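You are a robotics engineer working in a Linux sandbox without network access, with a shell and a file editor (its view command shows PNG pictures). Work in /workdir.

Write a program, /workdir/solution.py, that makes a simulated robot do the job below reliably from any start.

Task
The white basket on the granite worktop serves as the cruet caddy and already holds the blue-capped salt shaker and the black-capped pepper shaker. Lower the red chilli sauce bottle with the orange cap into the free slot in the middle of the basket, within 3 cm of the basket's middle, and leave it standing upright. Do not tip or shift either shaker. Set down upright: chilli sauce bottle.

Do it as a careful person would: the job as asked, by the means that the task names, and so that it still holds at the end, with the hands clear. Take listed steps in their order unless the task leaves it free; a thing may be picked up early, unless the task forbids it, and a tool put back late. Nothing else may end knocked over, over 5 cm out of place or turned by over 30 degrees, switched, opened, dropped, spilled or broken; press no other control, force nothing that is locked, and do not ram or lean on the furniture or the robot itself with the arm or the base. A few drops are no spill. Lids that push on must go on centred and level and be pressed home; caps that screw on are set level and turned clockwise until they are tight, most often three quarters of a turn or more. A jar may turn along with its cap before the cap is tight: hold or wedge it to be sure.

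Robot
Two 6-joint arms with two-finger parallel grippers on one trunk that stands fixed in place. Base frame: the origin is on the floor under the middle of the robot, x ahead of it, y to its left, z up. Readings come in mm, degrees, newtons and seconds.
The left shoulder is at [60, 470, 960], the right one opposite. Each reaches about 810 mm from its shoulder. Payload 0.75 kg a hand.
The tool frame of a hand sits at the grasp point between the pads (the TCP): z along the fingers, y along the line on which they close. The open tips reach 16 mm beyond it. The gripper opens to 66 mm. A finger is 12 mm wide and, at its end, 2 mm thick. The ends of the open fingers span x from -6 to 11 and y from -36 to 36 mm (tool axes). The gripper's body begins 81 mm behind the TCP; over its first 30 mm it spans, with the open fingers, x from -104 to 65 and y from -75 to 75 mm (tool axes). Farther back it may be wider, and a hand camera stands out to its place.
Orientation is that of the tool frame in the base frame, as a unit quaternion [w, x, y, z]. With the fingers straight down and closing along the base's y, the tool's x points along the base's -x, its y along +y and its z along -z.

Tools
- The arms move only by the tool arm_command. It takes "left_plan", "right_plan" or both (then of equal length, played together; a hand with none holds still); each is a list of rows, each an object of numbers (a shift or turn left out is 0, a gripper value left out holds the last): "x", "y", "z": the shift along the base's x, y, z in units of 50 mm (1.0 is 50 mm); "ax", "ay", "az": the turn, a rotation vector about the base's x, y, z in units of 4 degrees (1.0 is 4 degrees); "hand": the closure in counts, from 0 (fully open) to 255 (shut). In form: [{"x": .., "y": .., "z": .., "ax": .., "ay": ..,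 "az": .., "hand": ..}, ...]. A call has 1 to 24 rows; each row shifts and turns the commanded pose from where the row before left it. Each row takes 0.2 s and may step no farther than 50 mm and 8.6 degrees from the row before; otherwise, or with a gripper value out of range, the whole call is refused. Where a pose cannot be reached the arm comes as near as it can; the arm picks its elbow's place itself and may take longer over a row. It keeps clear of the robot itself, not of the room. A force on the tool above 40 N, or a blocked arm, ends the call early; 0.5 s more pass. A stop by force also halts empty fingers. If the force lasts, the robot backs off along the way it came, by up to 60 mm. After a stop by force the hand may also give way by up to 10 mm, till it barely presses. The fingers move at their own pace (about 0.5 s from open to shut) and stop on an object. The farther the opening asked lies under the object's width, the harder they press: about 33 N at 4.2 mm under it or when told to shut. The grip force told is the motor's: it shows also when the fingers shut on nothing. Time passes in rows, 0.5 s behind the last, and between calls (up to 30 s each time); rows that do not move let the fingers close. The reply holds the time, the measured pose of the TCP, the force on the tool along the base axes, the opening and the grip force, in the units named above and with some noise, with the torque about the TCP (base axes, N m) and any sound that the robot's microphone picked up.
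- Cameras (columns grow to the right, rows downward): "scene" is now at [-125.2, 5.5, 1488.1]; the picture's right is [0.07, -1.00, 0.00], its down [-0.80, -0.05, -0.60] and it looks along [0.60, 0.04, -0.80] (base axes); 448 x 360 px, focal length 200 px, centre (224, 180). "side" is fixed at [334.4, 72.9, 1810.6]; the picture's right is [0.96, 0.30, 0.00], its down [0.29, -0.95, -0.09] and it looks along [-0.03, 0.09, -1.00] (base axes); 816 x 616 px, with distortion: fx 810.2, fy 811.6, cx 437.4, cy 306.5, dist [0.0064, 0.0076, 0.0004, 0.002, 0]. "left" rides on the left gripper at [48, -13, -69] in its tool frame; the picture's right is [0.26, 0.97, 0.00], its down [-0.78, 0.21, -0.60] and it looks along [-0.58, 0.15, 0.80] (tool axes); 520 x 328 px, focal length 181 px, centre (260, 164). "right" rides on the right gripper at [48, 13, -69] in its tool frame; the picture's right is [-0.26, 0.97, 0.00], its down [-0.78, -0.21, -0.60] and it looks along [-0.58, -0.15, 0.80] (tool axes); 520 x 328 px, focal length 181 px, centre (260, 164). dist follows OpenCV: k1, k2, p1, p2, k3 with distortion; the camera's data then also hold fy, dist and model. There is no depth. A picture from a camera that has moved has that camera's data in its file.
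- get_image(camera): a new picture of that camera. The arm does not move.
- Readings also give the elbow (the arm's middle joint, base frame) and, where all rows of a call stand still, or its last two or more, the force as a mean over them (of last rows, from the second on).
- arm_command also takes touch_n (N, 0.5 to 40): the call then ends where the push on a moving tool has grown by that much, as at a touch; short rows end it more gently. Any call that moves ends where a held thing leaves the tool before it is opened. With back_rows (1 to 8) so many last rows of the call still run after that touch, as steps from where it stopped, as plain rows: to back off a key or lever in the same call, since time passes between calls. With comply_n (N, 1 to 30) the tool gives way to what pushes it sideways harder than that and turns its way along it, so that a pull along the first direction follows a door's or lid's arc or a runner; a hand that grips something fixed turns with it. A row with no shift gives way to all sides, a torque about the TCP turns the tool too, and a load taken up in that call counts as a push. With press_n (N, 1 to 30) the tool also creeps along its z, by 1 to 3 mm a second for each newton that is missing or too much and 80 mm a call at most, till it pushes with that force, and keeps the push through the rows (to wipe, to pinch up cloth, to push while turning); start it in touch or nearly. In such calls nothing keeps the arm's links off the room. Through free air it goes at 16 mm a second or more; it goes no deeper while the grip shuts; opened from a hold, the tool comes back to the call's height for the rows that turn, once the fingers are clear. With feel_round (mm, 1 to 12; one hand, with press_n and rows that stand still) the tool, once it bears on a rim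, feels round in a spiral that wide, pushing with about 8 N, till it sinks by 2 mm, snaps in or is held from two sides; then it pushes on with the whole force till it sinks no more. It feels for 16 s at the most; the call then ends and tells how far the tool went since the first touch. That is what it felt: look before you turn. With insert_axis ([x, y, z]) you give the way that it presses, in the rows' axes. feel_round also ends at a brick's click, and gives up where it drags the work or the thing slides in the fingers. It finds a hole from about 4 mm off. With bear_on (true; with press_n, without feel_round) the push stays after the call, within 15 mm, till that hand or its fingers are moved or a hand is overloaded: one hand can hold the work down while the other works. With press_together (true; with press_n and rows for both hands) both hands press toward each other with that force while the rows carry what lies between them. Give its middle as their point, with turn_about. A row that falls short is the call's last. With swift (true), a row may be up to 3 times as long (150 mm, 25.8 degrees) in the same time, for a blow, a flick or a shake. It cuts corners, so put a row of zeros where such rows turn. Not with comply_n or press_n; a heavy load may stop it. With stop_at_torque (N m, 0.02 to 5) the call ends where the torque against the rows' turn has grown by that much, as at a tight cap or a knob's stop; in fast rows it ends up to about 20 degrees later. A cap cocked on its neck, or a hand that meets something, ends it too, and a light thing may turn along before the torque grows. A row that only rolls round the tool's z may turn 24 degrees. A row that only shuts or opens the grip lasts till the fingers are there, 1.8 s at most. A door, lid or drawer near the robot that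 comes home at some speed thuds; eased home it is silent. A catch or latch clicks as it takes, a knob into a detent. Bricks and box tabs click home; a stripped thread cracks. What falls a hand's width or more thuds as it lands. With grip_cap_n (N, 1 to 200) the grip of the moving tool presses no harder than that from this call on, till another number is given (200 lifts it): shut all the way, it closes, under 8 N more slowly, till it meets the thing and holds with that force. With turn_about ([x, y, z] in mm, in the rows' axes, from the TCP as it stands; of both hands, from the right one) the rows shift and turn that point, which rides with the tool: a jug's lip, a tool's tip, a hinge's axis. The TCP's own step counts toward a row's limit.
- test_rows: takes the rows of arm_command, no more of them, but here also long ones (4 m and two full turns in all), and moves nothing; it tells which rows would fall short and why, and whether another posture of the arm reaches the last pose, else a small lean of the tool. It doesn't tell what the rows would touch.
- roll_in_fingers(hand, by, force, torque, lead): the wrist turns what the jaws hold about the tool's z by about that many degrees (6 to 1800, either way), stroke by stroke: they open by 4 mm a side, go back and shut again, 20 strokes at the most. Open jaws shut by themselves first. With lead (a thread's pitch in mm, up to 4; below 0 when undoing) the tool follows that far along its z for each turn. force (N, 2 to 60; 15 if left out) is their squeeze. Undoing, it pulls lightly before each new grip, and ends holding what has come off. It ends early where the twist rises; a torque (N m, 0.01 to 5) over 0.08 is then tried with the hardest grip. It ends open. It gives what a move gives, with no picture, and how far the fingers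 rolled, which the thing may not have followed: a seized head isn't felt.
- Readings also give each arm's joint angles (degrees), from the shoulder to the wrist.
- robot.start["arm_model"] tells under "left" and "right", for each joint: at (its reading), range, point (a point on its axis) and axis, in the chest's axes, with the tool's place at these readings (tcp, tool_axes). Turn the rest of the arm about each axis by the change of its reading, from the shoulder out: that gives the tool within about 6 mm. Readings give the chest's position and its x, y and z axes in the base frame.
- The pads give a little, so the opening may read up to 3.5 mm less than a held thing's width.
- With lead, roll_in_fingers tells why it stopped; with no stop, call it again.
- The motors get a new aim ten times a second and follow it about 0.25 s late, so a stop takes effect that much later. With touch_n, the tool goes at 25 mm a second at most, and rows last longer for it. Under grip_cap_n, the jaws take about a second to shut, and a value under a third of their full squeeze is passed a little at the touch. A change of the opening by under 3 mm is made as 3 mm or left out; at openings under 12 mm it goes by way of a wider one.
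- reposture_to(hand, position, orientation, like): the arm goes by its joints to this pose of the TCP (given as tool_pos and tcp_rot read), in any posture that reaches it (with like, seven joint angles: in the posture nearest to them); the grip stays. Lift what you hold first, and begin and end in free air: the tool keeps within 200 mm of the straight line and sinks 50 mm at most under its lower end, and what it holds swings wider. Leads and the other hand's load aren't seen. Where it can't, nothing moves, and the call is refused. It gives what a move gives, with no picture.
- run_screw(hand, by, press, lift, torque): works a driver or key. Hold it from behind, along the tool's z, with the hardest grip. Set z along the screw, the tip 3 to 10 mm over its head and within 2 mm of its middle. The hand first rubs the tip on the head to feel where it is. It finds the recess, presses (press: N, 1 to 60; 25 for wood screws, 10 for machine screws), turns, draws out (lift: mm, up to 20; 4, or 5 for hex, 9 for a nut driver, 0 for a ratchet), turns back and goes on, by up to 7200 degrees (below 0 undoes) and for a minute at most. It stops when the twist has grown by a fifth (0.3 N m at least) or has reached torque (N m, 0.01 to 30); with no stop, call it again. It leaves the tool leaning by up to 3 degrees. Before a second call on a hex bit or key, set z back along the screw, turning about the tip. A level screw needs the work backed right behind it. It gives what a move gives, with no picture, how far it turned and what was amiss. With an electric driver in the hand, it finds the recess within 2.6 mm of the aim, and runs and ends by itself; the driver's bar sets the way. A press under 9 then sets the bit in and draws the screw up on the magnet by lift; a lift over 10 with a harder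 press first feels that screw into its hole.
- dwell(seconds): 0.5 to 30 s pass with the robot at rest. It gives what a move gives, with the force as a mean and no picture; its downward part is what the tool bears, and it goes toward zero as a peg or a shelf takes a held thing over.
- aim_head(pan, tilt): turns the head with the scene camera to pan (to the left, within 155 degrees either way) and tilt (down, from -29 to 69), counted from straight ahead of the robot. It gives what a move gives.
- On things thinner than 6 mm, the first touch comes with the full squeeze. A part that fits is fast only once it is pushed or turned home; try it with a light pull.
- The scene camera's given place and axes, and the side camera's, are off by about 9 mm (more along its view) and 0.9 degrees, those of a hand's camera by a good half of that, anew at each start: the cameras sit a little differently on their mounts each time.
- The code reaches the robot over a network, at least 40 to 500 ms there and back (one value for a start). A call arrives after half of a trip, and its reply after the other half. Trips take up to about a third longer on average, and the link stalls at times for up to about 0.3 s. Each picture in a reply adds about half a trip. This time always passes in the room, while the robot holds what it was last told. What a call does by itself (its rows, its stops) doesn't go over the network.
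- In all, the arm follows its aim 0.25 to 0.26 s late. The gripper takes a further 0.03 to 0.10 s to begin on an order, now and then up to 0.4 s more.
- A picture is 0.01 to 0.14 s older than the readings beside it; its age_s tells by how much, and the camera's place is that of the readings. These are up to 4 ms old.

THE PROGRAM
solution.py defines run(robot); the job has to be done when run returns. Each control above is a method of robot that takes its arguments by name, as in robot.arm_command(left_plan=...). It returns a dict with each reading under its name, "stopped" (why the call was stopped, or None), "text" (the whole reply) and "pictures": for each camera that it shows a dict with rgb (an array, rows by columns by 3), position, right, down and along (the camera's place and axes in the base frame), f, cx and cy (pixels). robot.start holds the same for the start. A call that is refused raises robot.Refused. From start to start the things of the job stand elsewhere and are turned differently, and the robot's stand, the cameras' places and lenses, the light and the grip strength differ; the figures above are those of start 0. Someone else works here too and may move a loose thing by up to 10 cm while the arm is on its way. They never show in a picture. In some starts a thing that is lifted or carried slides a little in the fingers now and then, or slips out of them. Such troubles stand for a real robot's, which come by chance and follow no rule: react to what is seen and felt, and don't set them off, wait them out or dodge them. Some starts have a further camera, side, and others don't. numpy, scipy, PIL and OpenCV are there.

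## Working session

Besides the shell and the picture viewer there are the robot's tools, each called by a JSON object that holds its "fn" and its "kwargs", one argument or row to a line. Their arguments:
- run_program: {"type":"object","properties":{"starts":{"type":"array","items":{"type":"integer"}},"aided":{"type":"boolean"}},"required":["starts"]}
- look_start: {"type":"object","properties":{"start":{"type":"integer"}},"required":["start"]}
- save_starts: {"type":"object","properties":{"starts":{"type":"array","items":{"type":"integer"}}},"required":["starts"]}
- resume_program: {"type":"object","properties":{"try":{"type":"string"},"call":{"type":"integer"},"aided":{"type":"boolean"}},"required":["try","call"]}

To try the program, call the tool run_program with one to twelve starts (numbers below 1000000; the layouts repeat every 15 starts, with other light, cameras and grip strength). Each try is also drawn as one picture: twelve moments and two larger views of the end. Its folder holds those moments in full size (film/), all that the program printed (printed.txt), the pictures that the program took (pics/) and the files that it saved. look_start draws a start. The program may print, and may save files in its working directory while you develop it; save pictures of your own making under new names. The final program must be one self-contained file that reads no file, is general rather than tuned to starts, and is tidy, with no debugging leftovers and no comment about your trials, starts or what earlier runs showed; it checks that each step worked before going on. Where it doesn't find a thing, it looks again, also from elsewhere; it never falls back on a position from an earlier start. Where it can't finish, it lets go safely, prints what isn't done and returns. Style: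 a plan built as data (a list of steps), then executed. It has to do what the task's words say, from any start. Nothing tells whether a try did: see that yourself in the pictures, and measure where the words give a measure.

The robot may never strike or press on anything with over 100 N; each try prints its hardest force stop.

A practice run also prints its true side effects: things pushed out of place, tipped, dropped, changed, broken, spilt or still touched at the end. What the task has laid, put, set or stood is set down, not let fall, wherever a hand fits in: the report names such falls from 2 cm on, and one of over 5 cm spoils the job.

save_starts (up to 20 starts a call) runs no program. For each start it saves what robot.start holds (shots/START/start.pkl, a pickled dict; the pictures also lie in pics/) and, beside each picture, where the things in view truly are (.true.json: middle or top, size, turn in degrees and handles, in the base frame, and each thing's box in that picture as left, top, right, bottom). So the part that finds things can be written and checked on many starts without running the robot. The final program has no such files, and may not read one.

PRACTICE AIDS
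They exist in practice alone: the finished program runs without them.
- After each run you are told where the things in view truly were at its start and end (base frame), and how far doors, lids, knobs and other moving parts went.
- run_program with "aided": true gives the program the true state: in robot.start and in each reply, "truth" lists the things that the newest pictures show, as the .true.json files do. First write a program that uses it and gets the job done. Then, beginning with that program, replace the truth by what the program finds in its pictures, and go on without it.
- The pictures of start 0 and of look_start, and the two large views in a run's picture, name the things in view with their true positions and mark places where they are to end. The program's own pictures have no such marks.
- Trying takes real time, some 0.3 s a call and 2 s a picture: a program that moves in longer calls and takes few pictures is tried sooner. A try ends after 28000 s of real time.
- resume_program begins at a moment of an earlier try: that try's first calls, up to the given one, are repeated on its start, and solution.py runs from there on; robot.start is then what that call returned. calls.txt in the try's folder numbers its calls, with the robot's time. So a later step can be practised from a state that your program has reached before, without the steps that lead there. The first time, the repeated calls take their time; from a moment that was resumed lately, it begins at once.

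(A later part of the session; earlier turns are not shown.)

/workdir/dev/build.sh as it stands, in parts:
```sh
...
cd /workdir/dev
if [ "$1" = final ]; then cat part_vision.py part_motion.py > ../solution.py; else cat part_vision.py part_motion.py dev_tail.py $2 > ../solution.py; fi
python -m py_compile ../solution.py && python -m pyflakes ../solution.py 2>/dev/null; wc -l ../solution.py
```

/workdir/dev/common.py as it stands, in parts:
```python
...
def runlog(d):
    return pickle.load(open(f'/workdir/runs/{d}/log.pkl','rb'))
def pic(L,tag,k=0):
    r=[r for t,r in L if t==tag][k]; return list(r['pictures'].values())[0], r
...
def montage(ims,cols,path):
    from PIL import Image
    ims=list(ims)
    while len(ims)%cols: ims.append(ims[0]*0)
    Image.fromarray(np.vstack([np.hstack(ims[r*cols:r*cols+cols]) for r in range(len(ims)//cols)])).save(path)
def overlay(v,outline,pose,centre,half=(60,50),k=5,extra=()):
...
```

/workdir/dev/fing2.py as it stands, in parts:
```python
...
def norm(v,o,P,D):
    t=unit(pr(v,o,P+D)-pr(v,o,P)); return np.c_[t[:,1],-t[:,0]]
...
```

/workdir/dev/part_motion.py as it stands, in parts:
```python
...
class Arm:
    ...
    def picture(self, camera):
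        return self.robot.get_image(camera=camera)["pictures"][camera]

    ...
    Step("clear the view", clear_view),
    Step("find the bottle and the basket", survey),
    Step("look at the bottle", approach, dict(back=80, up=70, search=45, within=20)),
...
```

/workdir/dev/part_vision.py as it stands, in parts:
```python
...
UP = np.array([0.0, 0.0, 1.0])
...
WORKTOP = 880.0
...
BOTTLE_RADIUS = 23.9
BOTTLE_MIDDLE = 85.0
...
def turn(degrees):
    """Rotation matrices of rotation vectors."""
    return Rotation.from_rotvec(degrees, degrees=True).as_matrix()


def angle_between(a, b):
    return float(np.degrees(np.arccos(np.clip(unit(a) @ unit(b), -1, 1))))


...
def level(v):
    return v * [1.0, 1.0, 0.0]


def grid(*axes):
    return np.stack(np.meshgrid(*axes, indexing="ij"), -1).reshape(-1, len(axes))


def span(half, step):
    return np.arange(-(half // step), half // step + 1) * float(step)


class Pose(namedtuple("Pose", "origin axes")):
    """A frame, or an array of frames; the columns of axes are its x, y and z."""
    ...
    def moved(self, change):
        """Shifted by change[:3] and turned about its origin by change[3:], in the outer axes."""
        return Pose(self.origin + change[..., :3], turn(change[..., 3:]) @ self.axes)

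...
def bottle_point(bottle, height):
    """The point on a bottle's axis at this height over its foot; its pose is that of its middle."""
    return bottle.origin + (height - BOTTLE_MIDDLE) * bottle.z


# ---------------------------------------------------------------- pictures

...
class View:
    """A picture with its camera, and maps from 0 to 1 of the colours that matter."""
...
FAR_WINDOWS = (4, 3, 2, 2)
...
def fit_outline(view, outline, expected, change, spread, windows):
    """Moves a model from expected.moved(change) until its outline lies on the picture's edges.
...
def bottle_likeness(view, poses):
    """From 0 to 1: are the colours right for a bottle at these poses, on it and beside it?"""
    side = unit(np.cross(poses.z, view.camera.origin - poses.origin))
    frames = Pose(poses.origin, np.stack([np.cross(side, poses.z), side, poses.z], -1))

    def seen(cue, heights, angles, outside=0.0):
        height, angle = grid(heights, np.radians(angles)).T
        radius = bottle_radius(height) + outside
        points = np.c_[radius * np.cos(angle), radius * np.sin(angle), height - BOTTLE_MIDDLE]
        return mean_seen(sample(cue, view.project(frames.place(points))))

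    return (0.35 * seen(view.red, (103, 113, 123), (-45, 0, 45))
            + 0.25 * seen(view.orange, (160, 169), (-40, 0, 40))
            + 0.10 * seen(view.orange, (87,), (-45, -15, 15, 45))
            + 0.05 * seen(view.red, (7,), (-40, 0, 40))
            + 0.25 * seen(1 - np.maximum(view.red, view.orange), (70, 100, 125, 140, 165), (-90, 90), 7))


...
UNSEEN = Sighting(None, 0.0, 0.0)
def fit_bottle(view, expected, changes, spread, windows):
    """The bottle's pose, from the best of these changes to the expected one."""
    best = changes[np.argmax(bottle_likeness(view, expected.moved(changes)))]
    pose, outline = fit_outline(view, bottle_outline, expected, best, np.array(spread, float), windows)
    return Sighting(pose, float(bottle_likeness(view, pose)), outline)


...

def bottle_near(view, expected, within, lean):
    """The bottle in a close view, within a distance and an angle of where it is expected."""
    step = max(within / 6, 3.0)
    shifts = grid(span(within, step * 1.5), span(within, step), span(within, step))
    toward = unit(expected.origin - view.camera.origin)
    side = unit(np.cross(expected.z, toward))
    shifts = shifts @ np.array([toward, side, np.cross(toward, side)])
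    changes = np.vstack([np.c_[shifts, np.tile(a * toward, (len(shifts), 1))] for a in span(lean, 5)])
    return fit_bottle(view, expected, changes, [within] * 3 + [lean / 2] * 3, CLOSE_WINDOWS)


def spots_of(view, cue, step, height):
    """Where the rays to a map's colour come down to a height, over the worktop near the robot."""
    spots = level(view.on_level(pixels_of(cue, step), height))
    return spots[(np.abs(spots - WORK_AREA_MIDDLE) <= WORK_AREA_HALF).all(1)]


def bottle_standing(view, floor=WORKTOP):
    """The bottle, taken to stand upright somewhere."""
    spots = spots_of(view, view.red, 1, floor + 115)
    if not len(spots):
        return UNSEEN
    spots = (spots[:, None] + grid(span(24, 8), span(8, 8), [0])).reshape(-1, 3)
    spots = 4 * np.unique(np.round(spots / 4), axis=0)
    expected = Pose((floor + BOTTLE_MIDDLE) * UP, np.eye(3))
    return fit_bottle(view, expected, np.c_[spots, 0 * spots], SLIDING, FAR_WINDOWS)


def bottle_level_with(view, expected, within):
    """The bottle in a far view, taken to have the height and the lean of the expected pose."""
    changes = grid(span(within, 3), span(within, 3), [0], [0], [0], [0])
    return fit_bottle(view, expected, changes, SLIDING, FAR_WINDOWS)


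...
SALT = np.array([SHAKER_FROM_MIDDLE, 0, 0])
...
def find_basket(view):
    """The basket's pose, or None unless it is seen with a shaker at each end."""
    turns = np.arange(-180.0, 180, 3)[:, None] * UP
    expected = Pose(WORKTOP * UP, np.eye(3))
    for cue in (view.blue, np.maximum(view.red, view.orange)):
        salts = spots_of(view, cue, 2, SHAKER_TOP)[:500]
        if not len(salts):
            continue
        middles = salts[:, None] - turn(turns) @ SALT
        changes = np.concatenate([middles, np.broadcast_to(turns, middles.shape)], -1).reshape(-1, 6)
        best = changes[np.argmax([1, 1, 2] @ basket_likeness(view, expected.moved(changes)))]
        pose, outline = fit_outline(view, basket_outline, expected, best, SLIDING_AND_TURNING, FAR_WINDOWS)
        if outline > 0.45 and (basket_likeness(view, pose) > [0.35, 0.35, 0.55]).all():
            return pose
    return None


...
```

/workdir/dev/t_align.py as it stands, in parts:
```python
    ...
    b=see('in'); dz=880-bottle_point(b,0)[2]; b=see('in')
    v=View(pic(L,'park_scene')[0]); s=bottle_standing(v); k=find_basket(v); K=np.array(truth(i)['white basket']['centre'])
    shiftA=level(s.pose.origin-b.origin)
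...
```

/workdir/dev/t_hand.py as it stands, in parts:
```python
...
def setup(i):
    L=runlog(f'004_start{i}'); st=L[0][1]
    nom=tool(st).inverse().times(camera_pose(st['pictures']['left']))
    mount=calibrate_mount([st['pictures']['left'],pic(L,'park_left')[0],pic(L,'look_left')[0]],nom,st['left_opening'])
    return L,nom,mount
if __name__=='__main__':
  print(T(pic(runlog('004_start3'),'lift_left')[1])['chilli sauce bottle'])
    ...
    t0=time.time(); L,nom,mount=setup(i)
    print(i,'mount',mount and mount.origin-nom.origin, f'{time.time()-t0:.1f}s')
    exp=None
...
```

```bash
cd /workdir/dev; python - <<'E'
s=open('part_vision.py').read()
a=s.index('def bottle_standing'); b=s.index('def bottle_level_with')
s=s[:a]+'''def bottle_resting(view, lean, floor=WORKTOP):
    """The bottle anywhere on a floor, taken to lean from upright by about this angle."""
    axes = turn([0, lean, 0])
    expected = Pose((floor + BOTTLE_RADIUS * axes[0, 2] + BOTTLE_MIDDLE * axes[2, 2]) * UP, axes)
    shoulder = bottle_point(expected, 115)
    spots = spots_of(view, view.red, 1, shoulder[2])
    if not len(spots):
        return UNSEEN
    spots = (spots[:, None] + grid(span(24, 8), span(8, 8), [0])).reshape(-1, 3)
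    spots = 5 * np.unique(np.round(spots / 5), axis=0)[:2000]
    changes = placings(spots, level(shoulder), 10 if lean else 360)
    give = 6 if 0 < lean < 90 else 0.1
    return fit_bottle(view, expected, changes, [1e4, 1e4, give, give, give, 1e4 if lean else 0.1], FAR_WINDOWS)


'''+s[b:]
s=s.replace('''def bottle_resting(''','''def placings(spots, point, step):
    """The changes that bring a point of a thing to each of these spots, in every turn."""
    turns = np.arange(-180.0, 180, step)[:, None] * UP if step < 360 else np.zeros((1, 3))
    shifts = spots[:, None] - turn(turns) @ point
    return np.concatenate([shifts, np.broadcast_to(turns, shifts.shape)], -1).reshape(-1, 6)


def bottle_resting(''')
s=s.replace('''    turns = np.arange(-180.0, 180, 3)[:, None] * UP
    expected = Pose(WORKTOP * UP, np.eye(3))
''','''    expected = Pose(WORKTOP * UP, np.eye(3))
''').replace('''        middles = salts[:, None] - turn(turns) @ SALT
        changes = np.concatenate([middles, np.broadcast_to(turns, middles.shape)], -1).reshape(-1, 6)
''','''        changes = placings(salts, SALT, 3)
''')
open('part_vision.py','w').write(s)
E
cat > t_lean.py <<'E'
from t_hand import *
import glob
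def scenes(d,step='find the bottle and the basket',n=99):
    L=runlog(d); return [list(r['pictures'].items())[0] for t,r in L if t==step and r.get('call',('',))[0]=='get_image' and r['call'][1]['camera']!='left'][:n]
def report(tag,p):
    v=View(p); t0=time.time(); S=[bottle_resting(v,l) for l in (0,35,55,90)]
    print(tag,' | '.join(f'{s.likeness:.2f} {s.outline:.2f} {s.pose.origin[:2].round(0)} {angle_between(s.pose.z,UP):.0f}' if s.pose else '-' for s in S),f'{time.time()-t0:.1f}s')
if __name__=='__main__':
    for k,(c,p) in enumerate(scenes('006_start105',n=7)): report(f'105 {c}',p)
    for k,(c,p) in enumerate(scenes('005_start101',n=6)): report(f'101 {c}',p)
    for k,(c,p) in enumerate(scenes('005_start100',n=6)[4:]): report(f'100 {c}',p)
    for i in range(1,13): report(i,pic(runlog(f'004_start{i}'),'park_scene')[0])
E
python t_lean.py
```

```text
105 scene 0.93 0.83 [310. 105.] 0 | 0.90 0.84 [305. 104.] 2 | 0.89 0.79 [306. 104.] 21 | 0.79 0.57 [406. 124.] 90 0.3s
105 scene 0.94 0.80 [318. 115.] 0 | 0.91 0.72 [313. 113.] 10 | 0.89 0.66 [313. 113.] 28 | 0.81 0.60 [412. 138.] 90 0.3s
105 scene 0.60 0.41 [292. 112.] 0 | 0.68 0.38 [278. 110.] 29 | 0.65 0.35 [279. 111.] 47 | 0.45 0.47 [355. 123.] 90 0.3s
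105 scene 0.60 0.43 [293. 112.] 0 | 0.65 0.43 [278. 106.] 27 | 0.68 0.40 [282. 106.] 42 | 0.35 0.51 [361. 123.] 90 0.3s
105 scene 0.51 0.42 [293. 119.] 0 | 0.68 0.41 [275. 111.] 28 | 0.69 0.48 [286. 103.] 40 | 0.53 0.39 [351. 125.] 90 0.3s
105 scene 0.66 0.45 [311. 113.] 0 | 0.66 0.45 [277. 107.] 27 | 0.66 0.40 [280. 106.] 47 | 0.69 0.52 [343. 115.] 90 0.3s
105 scene 0.60 0.37 [293. 115.] 0 | 0.67 0.42 [275. 113.] 30 | 0.69 0.48 [288. 103.] 40 | 0.47 0.46 [356. 123.] 90 0.3s
101 scene 0.86 0.84 [506.  72.] 0 | 0.86 0.82 [504.  70.] 10 | 0.88 0.67 [512.  69.] 22 | 0.59 0.76 [638.  85.] 90 0.3s
101 scene 0.45 0.38 [457. 141.] 0 | 0.76 0.82 [434. 224.] 46 | 0.78 0.61 [447. 240.] 52 | 0.84 0.85 [516. 216.] 90 0.3s
101 scene 0.44 0.29 [463. 144.] 0 | 0.75 0.82 [439. 227.] 46 | 0.77 0.64 [448. 241.] 55 | 0.83 0.86 [520. 214.] 90 0.3s
101 scene 0.43 0.31 [452. 141.] 0 | 0.70 0.68 [435. 228.] 46 | 0.76 0.71 [456. 235.] 52 | 0.86 0.83 [513. 220.] 90 0.3s
101 scene 0.41 0.34 [457. 138.] 0 | 0.75 0.70 [437. 217.] 42 | 0.68 0.80 [461. 217.] 58 | 0.83 0.84 [513. 211.] 90 0.3s
101 side 0.66 0.21 [476. 265.] 0 | 0.71 0.57 [499. 208.] 46 | 0.93 0.56 [500. 212.] 65 | 0.99 0.82 [508. 210.] 90 0.5s
100 scene 0.38 0.25 [836. 614.] 0 | 0.44 0.36 [847. 633.] 28 | - | - 0.1s
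100 side 0.53 0.15 [222. 330.] 0 | 0.43 0.20 [196. 317.] 41 | 0.51 0.13 [211. 376.] 52 | 0.42 0.14 [245. 407.] 90 0.3s
1 0.90 0.83 [411. 203.] 0 | 0.78 0.71 [456. 218.] 30 | 0.82 0.64 [404. 203.] 33 | 0.63 0.67 [527. 245.] 90 0.3s
2 0.86 0.89 [283. 196.] 0 | 0.82 0.68 [315. 210.] 24 | 0.78 0.64 [275. 193.] 40 | 0.75 0.52 [374. 235.] 90 0.3s
3 0.93 0.91 [306. 211.] 0 | 0.87 0.78 [302. 210.] 20 | 0.85 0.72 [301. 209.] 31 | 0.79 0.59 [390. 250.] 90 0.4s
4 0.79 0.97 [389. 163.] 0 | 0.78 0.68 [434. 175.] 28 | 0.79 0.85 [396. 165.] 23 | 0.76 0.74 [453. 180.] 90 0.3s
5 0.86 0.79 [319. 122.] 0 | 0.79 0.67 [308. 122.] 24 | 0.79 0.66 [312. 120.] 35 | 0.40 0.73 [382. 137.] 90 0.3s
6 0.93 0.79 [406. 128.] 0 | 0.88 0.68 [387. 119.] 31 | 0.89 0.66 [397. 121.] 35 | 0.79 0.62 [509. 147.] 90 0.3s
7 0.89 0.94 [342. 201.] 0 | 0.80 0.71 [332. 199.] 35 | 0.81 0.68 [339. 202.] 39 | 0.68 0.52 [358. 207.] 90 0.4s
8 0.85 0.93 [402. 144.] 0 | 0.85 0.95 [405. 145.] 2 | 0.83 0.74 [399. 144.] 29 | 0.83 0.72 [502. 168.] 90 0.3s
9 0.92 0.83 [417. 167.] 0 | 0.92 0.78 [418. 169.] 17 | 0.88 0.66 [402. 164.] 40 | 0.82 0.41 [526. 197.] 90 0.3s
10 0.84 0.89 [348. 192.] 0 | 0.75 0.71 [395. 208.] 22 | 0.77 0.78 [349. 191.] 35 | 0.63 0.76 [410. 214.] 90 0.4s
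11 0.93 0.80 [493.  55.] 0 | 0.88 0.66 [474.  51.] 18 | 0.90 0.66 [459.  49.] 41 | 0.57 0.57 [626.  61.] 90 0.4s
12 0.87 0.93 [285. 233.] 0 | 0.87 0.95 [285. 233.] 1 | 0.82 0.61 [276. 229.] 35 | 0.54 0.73 [342. 261.] 90 0.3s
```

```bash
cd /workdir/dev; cat > t_l2.py <<'E'
from t_lean import *
ims=[]
for c,p in scenes('006_start105',n=7)[2:4]+scenes('005_start101',n=7)[1:2]:
    v=View(p); s=bottle_resting(v,90); ctr=np.array([415,130,904.]) if len(ims)<8 else s.pose.origin
    ims.append(overlay(v,bottle_outline,s.pose,ctr,(30,30),6))
    for cue in (v.red,v.orange,v.bottle):
        w=View(dict(p,rgb=np.uint8(np.dstack([cue]*3)*255))); ims.append(overlay(w,None,None,ctr,(30,30),6))
montage(ims,4,'m.png')
E
python t_l2.py
```

```text
(no output)
```

View /workdir/dev/m.png

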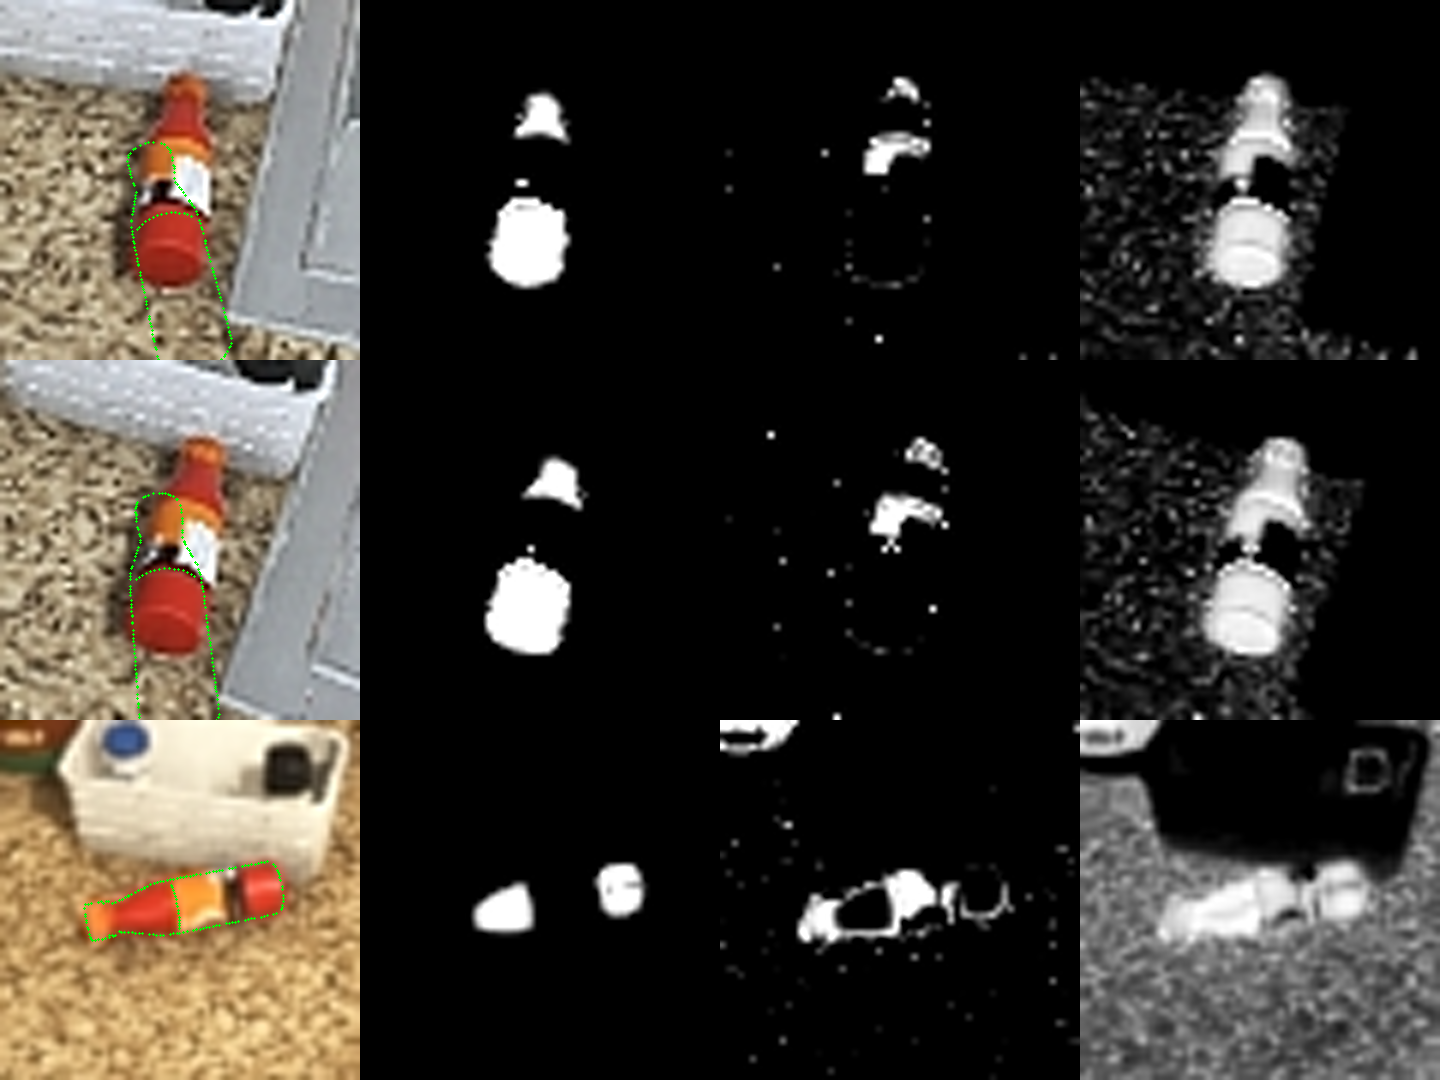

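```bash
cd /workdir/dev; python - <<'E'
s=open('part_vision.py').read()
a=s.index('    return (0.35 * seen'); b=s.index('def bottle_near')
s=s[:a]+'''    return (0.30 * seen(view.red, (104, 116, 128), (-40, 0, 40))
            + 0.20 * seen(view.orange, (160, 169), (-40, 0, 40))
            + 0.10 * seen(view.orange, (87,), (-45, -15, 15, 45))
            + 0.15 * seen(view.red, (6, 20), (-40, 0, 40))
            + 0.25 * seen(1 - np.maximum(view.red, view.orange), (20, 70, 100, 125, 140, 165), (-90, 90), 7))


class Sighting(namedtuple("Sighting", "pose likeness outline")):
    """A pose of the bottle, with how well its colours and its outline agree with the picture."""

    @property
    def score(self):
        return self.likeness + self.outline

    @property
    def is_sure(self):
        return self.likeness > 0.48 and self.outline > 0.42 and self.score > 1.05


UNSEEN = Sighting(None, 0.0, 0.0)


def fit_bottle(view, expected, changes, spread, windows):
    """The bottle's pose, fitted from the three likeliest, distinct changes to the expected one."""
    likeness = bottle_likeness(view, expected.moved(changes))
    sightings = [UNSEEN]
    for _ in range(3):
        if likeness.max() > 0.35:
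            best = changes[np.argmax(likeness)]
            likeness[np.linalg.norm(changes - best, axis=1) < 18] = 0
            pose, outline = fit_outline(view, bottle_outline, expected, best, np.array(spread, float), windows)
            sightings.append(Sighting(pose, float(bottle_likeness(view, pose)), outline))
    return max(sightings, key=lambda sighting: sighting.score)


'''+s[b:]
open('part_vision.py','w').write(s)
E
python t_lean.py; python t_hand.py | awk '/like/{s=$3+$5; n[$1]++; if(!($1 in m)||s<m[$1]){m[$1]=s;l[$1]=$0}} END{for(k in m)print l[k]}' 2>&1 | cut -c1-100
```

```text
105 scene 0.92 0.83 [310. 105.] 0 | 0.89 0.84 [305. 104.] 2 | 0.80 0.79 [306. 104.] 21 | 0.72 0.57 [406. 124.] 90 0.6s
105 scene 0.93 0.80 [318. 115.] 0 | 0.83 0.72 [313. 113.] 10 | 0.80 0.66 [313. 113.] 28 | 0.75 0.60 [412. 138.] 90 0.6s
105 scene 0.55 0.41 [292. 112.] 0 | 0.50 0.84 [304. 114.] 38 | 0.65 0.57 [307. 122.] 53 | 0.76 0.77 [422. 135.] 90 0.6s
105 scene 0.57 0.43 [293. 110.] 0 | 0.56 0.83 [309. 112.] 33 | 0.67 0.52 [304. 115.] 58 | 0.80 0.83 [423. 131.] 90 0.6s
105 scene 0.36 0.62 [358. 125.] 0 | 0.59 0.73 [306. 116.] 33 | 0.56 0.74 [317. 118.] 46 | 0.76 0.74 [422. 135.] 90 0.7s
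105 scene 0.59 0.45 [322. 116.] 0 | 0.59 0.86 [310. 113.] 33 | 0.65 0.52 [304. 114.] 57 | 0.80 0.79 [422. 131.] 90 0.7s
105 scene 0.36 0.63 [358. 124.] 0 | 0.49 0.81 [304. 114.] 38 | 0.54 0.70 [318. 118.] 45 | 0.77 0.73 [422. 135.] 90 0.7s
101 scene 0.85 0.84 [506.  72.] 0 | 0.85 0.86 [507.  72.] 2 | 0.87 0.86 [524.  73.] 5 | 0.57 0.76 [638.  85.] 90 0.6s
101 scene 0.45 0.38 [457. 141.] 0 | 0.70 0.82 [434. 224.] 46 | 0.55 0.89 [463. 221.] 57 | 0.87 0.87 [516. 216.] 90 0.6s
101 scene 0.45 0.29 [464. 144.] 0 | 0.69 0.87 [439. 224.] 46 | 0.52 0.88 [465. 225.] 53 | 0.86 0.86 [520. 214.] 90 0.6s
101 scene 0.45 0.29 [412. 215.] 0 | 0.71 0.64 [436. 225.] 48 | 0.71 0.71 [456. 234.] 52 | 0.88 0.85 [513. 220.] 90 0.6s
101 scene 0.40 0.34 [457. 138.] 0 | 0.68 0.74 [434. 222.] 45 | 0.64 0.80 [461. 217.] 58 | 0.86 0.84 [513. 211.] 90 0.6s
101 side 0.66 0.27 [549. 155.] 0 | 0.77 0.57 [499. 208.] 46 | 0.89 0.71 [500. 210.] 74 | 0.98 0.82 [508. 210.] 90 0.8s
100 scene 0.35 0.24 [836. 614.] 0 | 0.39 0.41 [845. 631.] 24 | - | - 0.2s
100 side 0.48 0.15 [221. 330.] 0 | 0.46 0.20 [196. 317.] 41 | 0.41 0.19 [241. 375.] 52 | 0.45 0.09 [226. 420.] 90 0.7s
1 0.88 0.83 [411. 203.] 0 | 0.72 0.71 [456. 218.] 30 | 0.75 0.62 [402. 202.] 41 | 0.60 0.68 [527. 245.] 90 0.5s
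2 0.85 0.89 [283. 196.] 0 | 0.85 0.88 [284. 196.] 1 | 0.71 0.64 [275. 193.] 40 | 0.69 0.52 [374. 235.] 90 0.6s
3 0.93 0.91 [306. 211.] 0 | 0.91 0.87 [305. 212.] 2 | 0.77 0.72 [301. 209.] 31 | 0.71 0.58 [390. 250.] 90 0.6s
4 0.77 0.97 [389. 163.] 0 | 0.77 0.97 [393. 164.] 1 | 0.72 0.85 [396. 165.] 23 | 0.66 0.76 [452. 181.] 90 0.5s
5 0.85 0.79 [319. 122.] 0 | 0.70 0.65 [350. 130.] 21 | 0.73 0.66 [312. 120.] 35 | 0.37 0.71 [382. 137.] 90 0.6s
6 0.92 0.79 [406. 128.] 0 | 0.80 0.70 [388. 119.] 30 | 0.81 0.66 [397. 121.] 35 | 0.71 0.62 [509. 147.] 90 0.6s
7 0.86 0.95 [342. 201.] 0 | 0.75 0.79 [358. 207.] 15 | 0.75 0.70 [337. 202.] 40 | 0.46 0.81 [404. 225.] 90 0.6s
8 0.85 0.93 [402. 144.] 0 | 0.84 0.95 [405. 145.] 2 | 0.75 0.74 [398. 144.] 29 | 0.74 0.72 [502. 168.] 90 0.6s
9 0.91 0.83 [417. 167.] 0 | 0.83 0.78 [418. 169.] 17 | 0.80 0.66 [402. 164.] 40 | 0.69 0.57 [478. 185.] 90 0.6s
10 0.82 0.90 [348. 192.] 0 | 0.68 0.77 [335. 186.] 29 | 0.70 0.78 [349. 191.] 35 | 0.55 0.76 [410. 214.] 90 0.6s
11 0.91 0.80 [493.  55.] 0 | 0.91 0.80 [494.  55.] 1 | 0.81 0.66 [459.  49.] 41 | 0.66 0.55 [555.  59.] 90 0.6s
12 0.86 0.94 [285. 233.] 0 | 0.86 0.95 [285. 233.] 1 | 0.74 0.64 [276. 229.] 36 | 0.49 0.74 [341. 261.] 90 0.6s
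   shut   like 0.84 out 0.79 err [ 1.8  3.2 -3.4] tilt [5.5 1.4] true 0 top in tool [-6.7 -1.1 -2.7]
   over   like 0.75 out 0.92 err [-2.4  3.9 -1.3] tilt [-0.5 -2.4] true 7 top in tool [  7.5  -0.2 -
   near   like 0.82 out 0.77 err [ 3.   4.7 -4.5] tilt [4.7 0. ] true 0 top in tool [-19.5   1.3  48
   half   like 0.75 out 0.88 err [-2.   3.8 -0.2] tilt [-1.  -2.4] true 6 top in tool [  7.4  -0.2 -
   lift0  like 0.70 out 0.86 err [-1.8  7.  -2.3] tilt [0.7 3.5] true 3 top in tool [ -3.9   1.  -11
   back   like 0.83 out 0.82 err [ 0.5 -5.6 13.9] tilt [ 4.3 -2.7] true 0 top in tool [-28.4 -10.8  
   open   like 0.74 out 0.88 err [-1.1  5.7 -2.1] tilt [-3.4  3.5] true 0 top in tool [ 0.6 15.6 -2.
   in     like 0.75 out 0.90 err [-1.1  7.6 -2.1] tilt [-1.5  5. ] true 0 top in tool [ -4.5   8.6 -
   lift   like 0.67 out 0.79 err [-3.4  4.9 -2.7] tilt [-1.   1.7] true 3 top in tool [ -3.6   0.8 -
   touch  like 0.76 out 0.81 err [-2.6 -7.9  8.9] tilt [-5.2 -5.6] true 7 top in tool [ -4.2   0.2 -
   look   like 0.82 out 0.82 err [ 3.7 10.1 -7.1] tilt [5.9 1.6] true 0 top in tool [-14.4   7.1 122Traceback (most recent call last):
  File "/workdir/dev/t_hand.py", line 27, in <module>
    exp=s.pose; inh=tl.inverse().times(s.pose)
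                    ~~~~~~~~~~~~~~~~~~^^^^^^^^
  File "/workdir/dev/part_vision.py", line 95, in times
    return Pose(self.origin + self.axes @ inner.origin, self.axes @ inner.axes)
                                          ^^^^^^^^^^^^
AttributeError: 'NoneType' object has no attribute 'origin'
```

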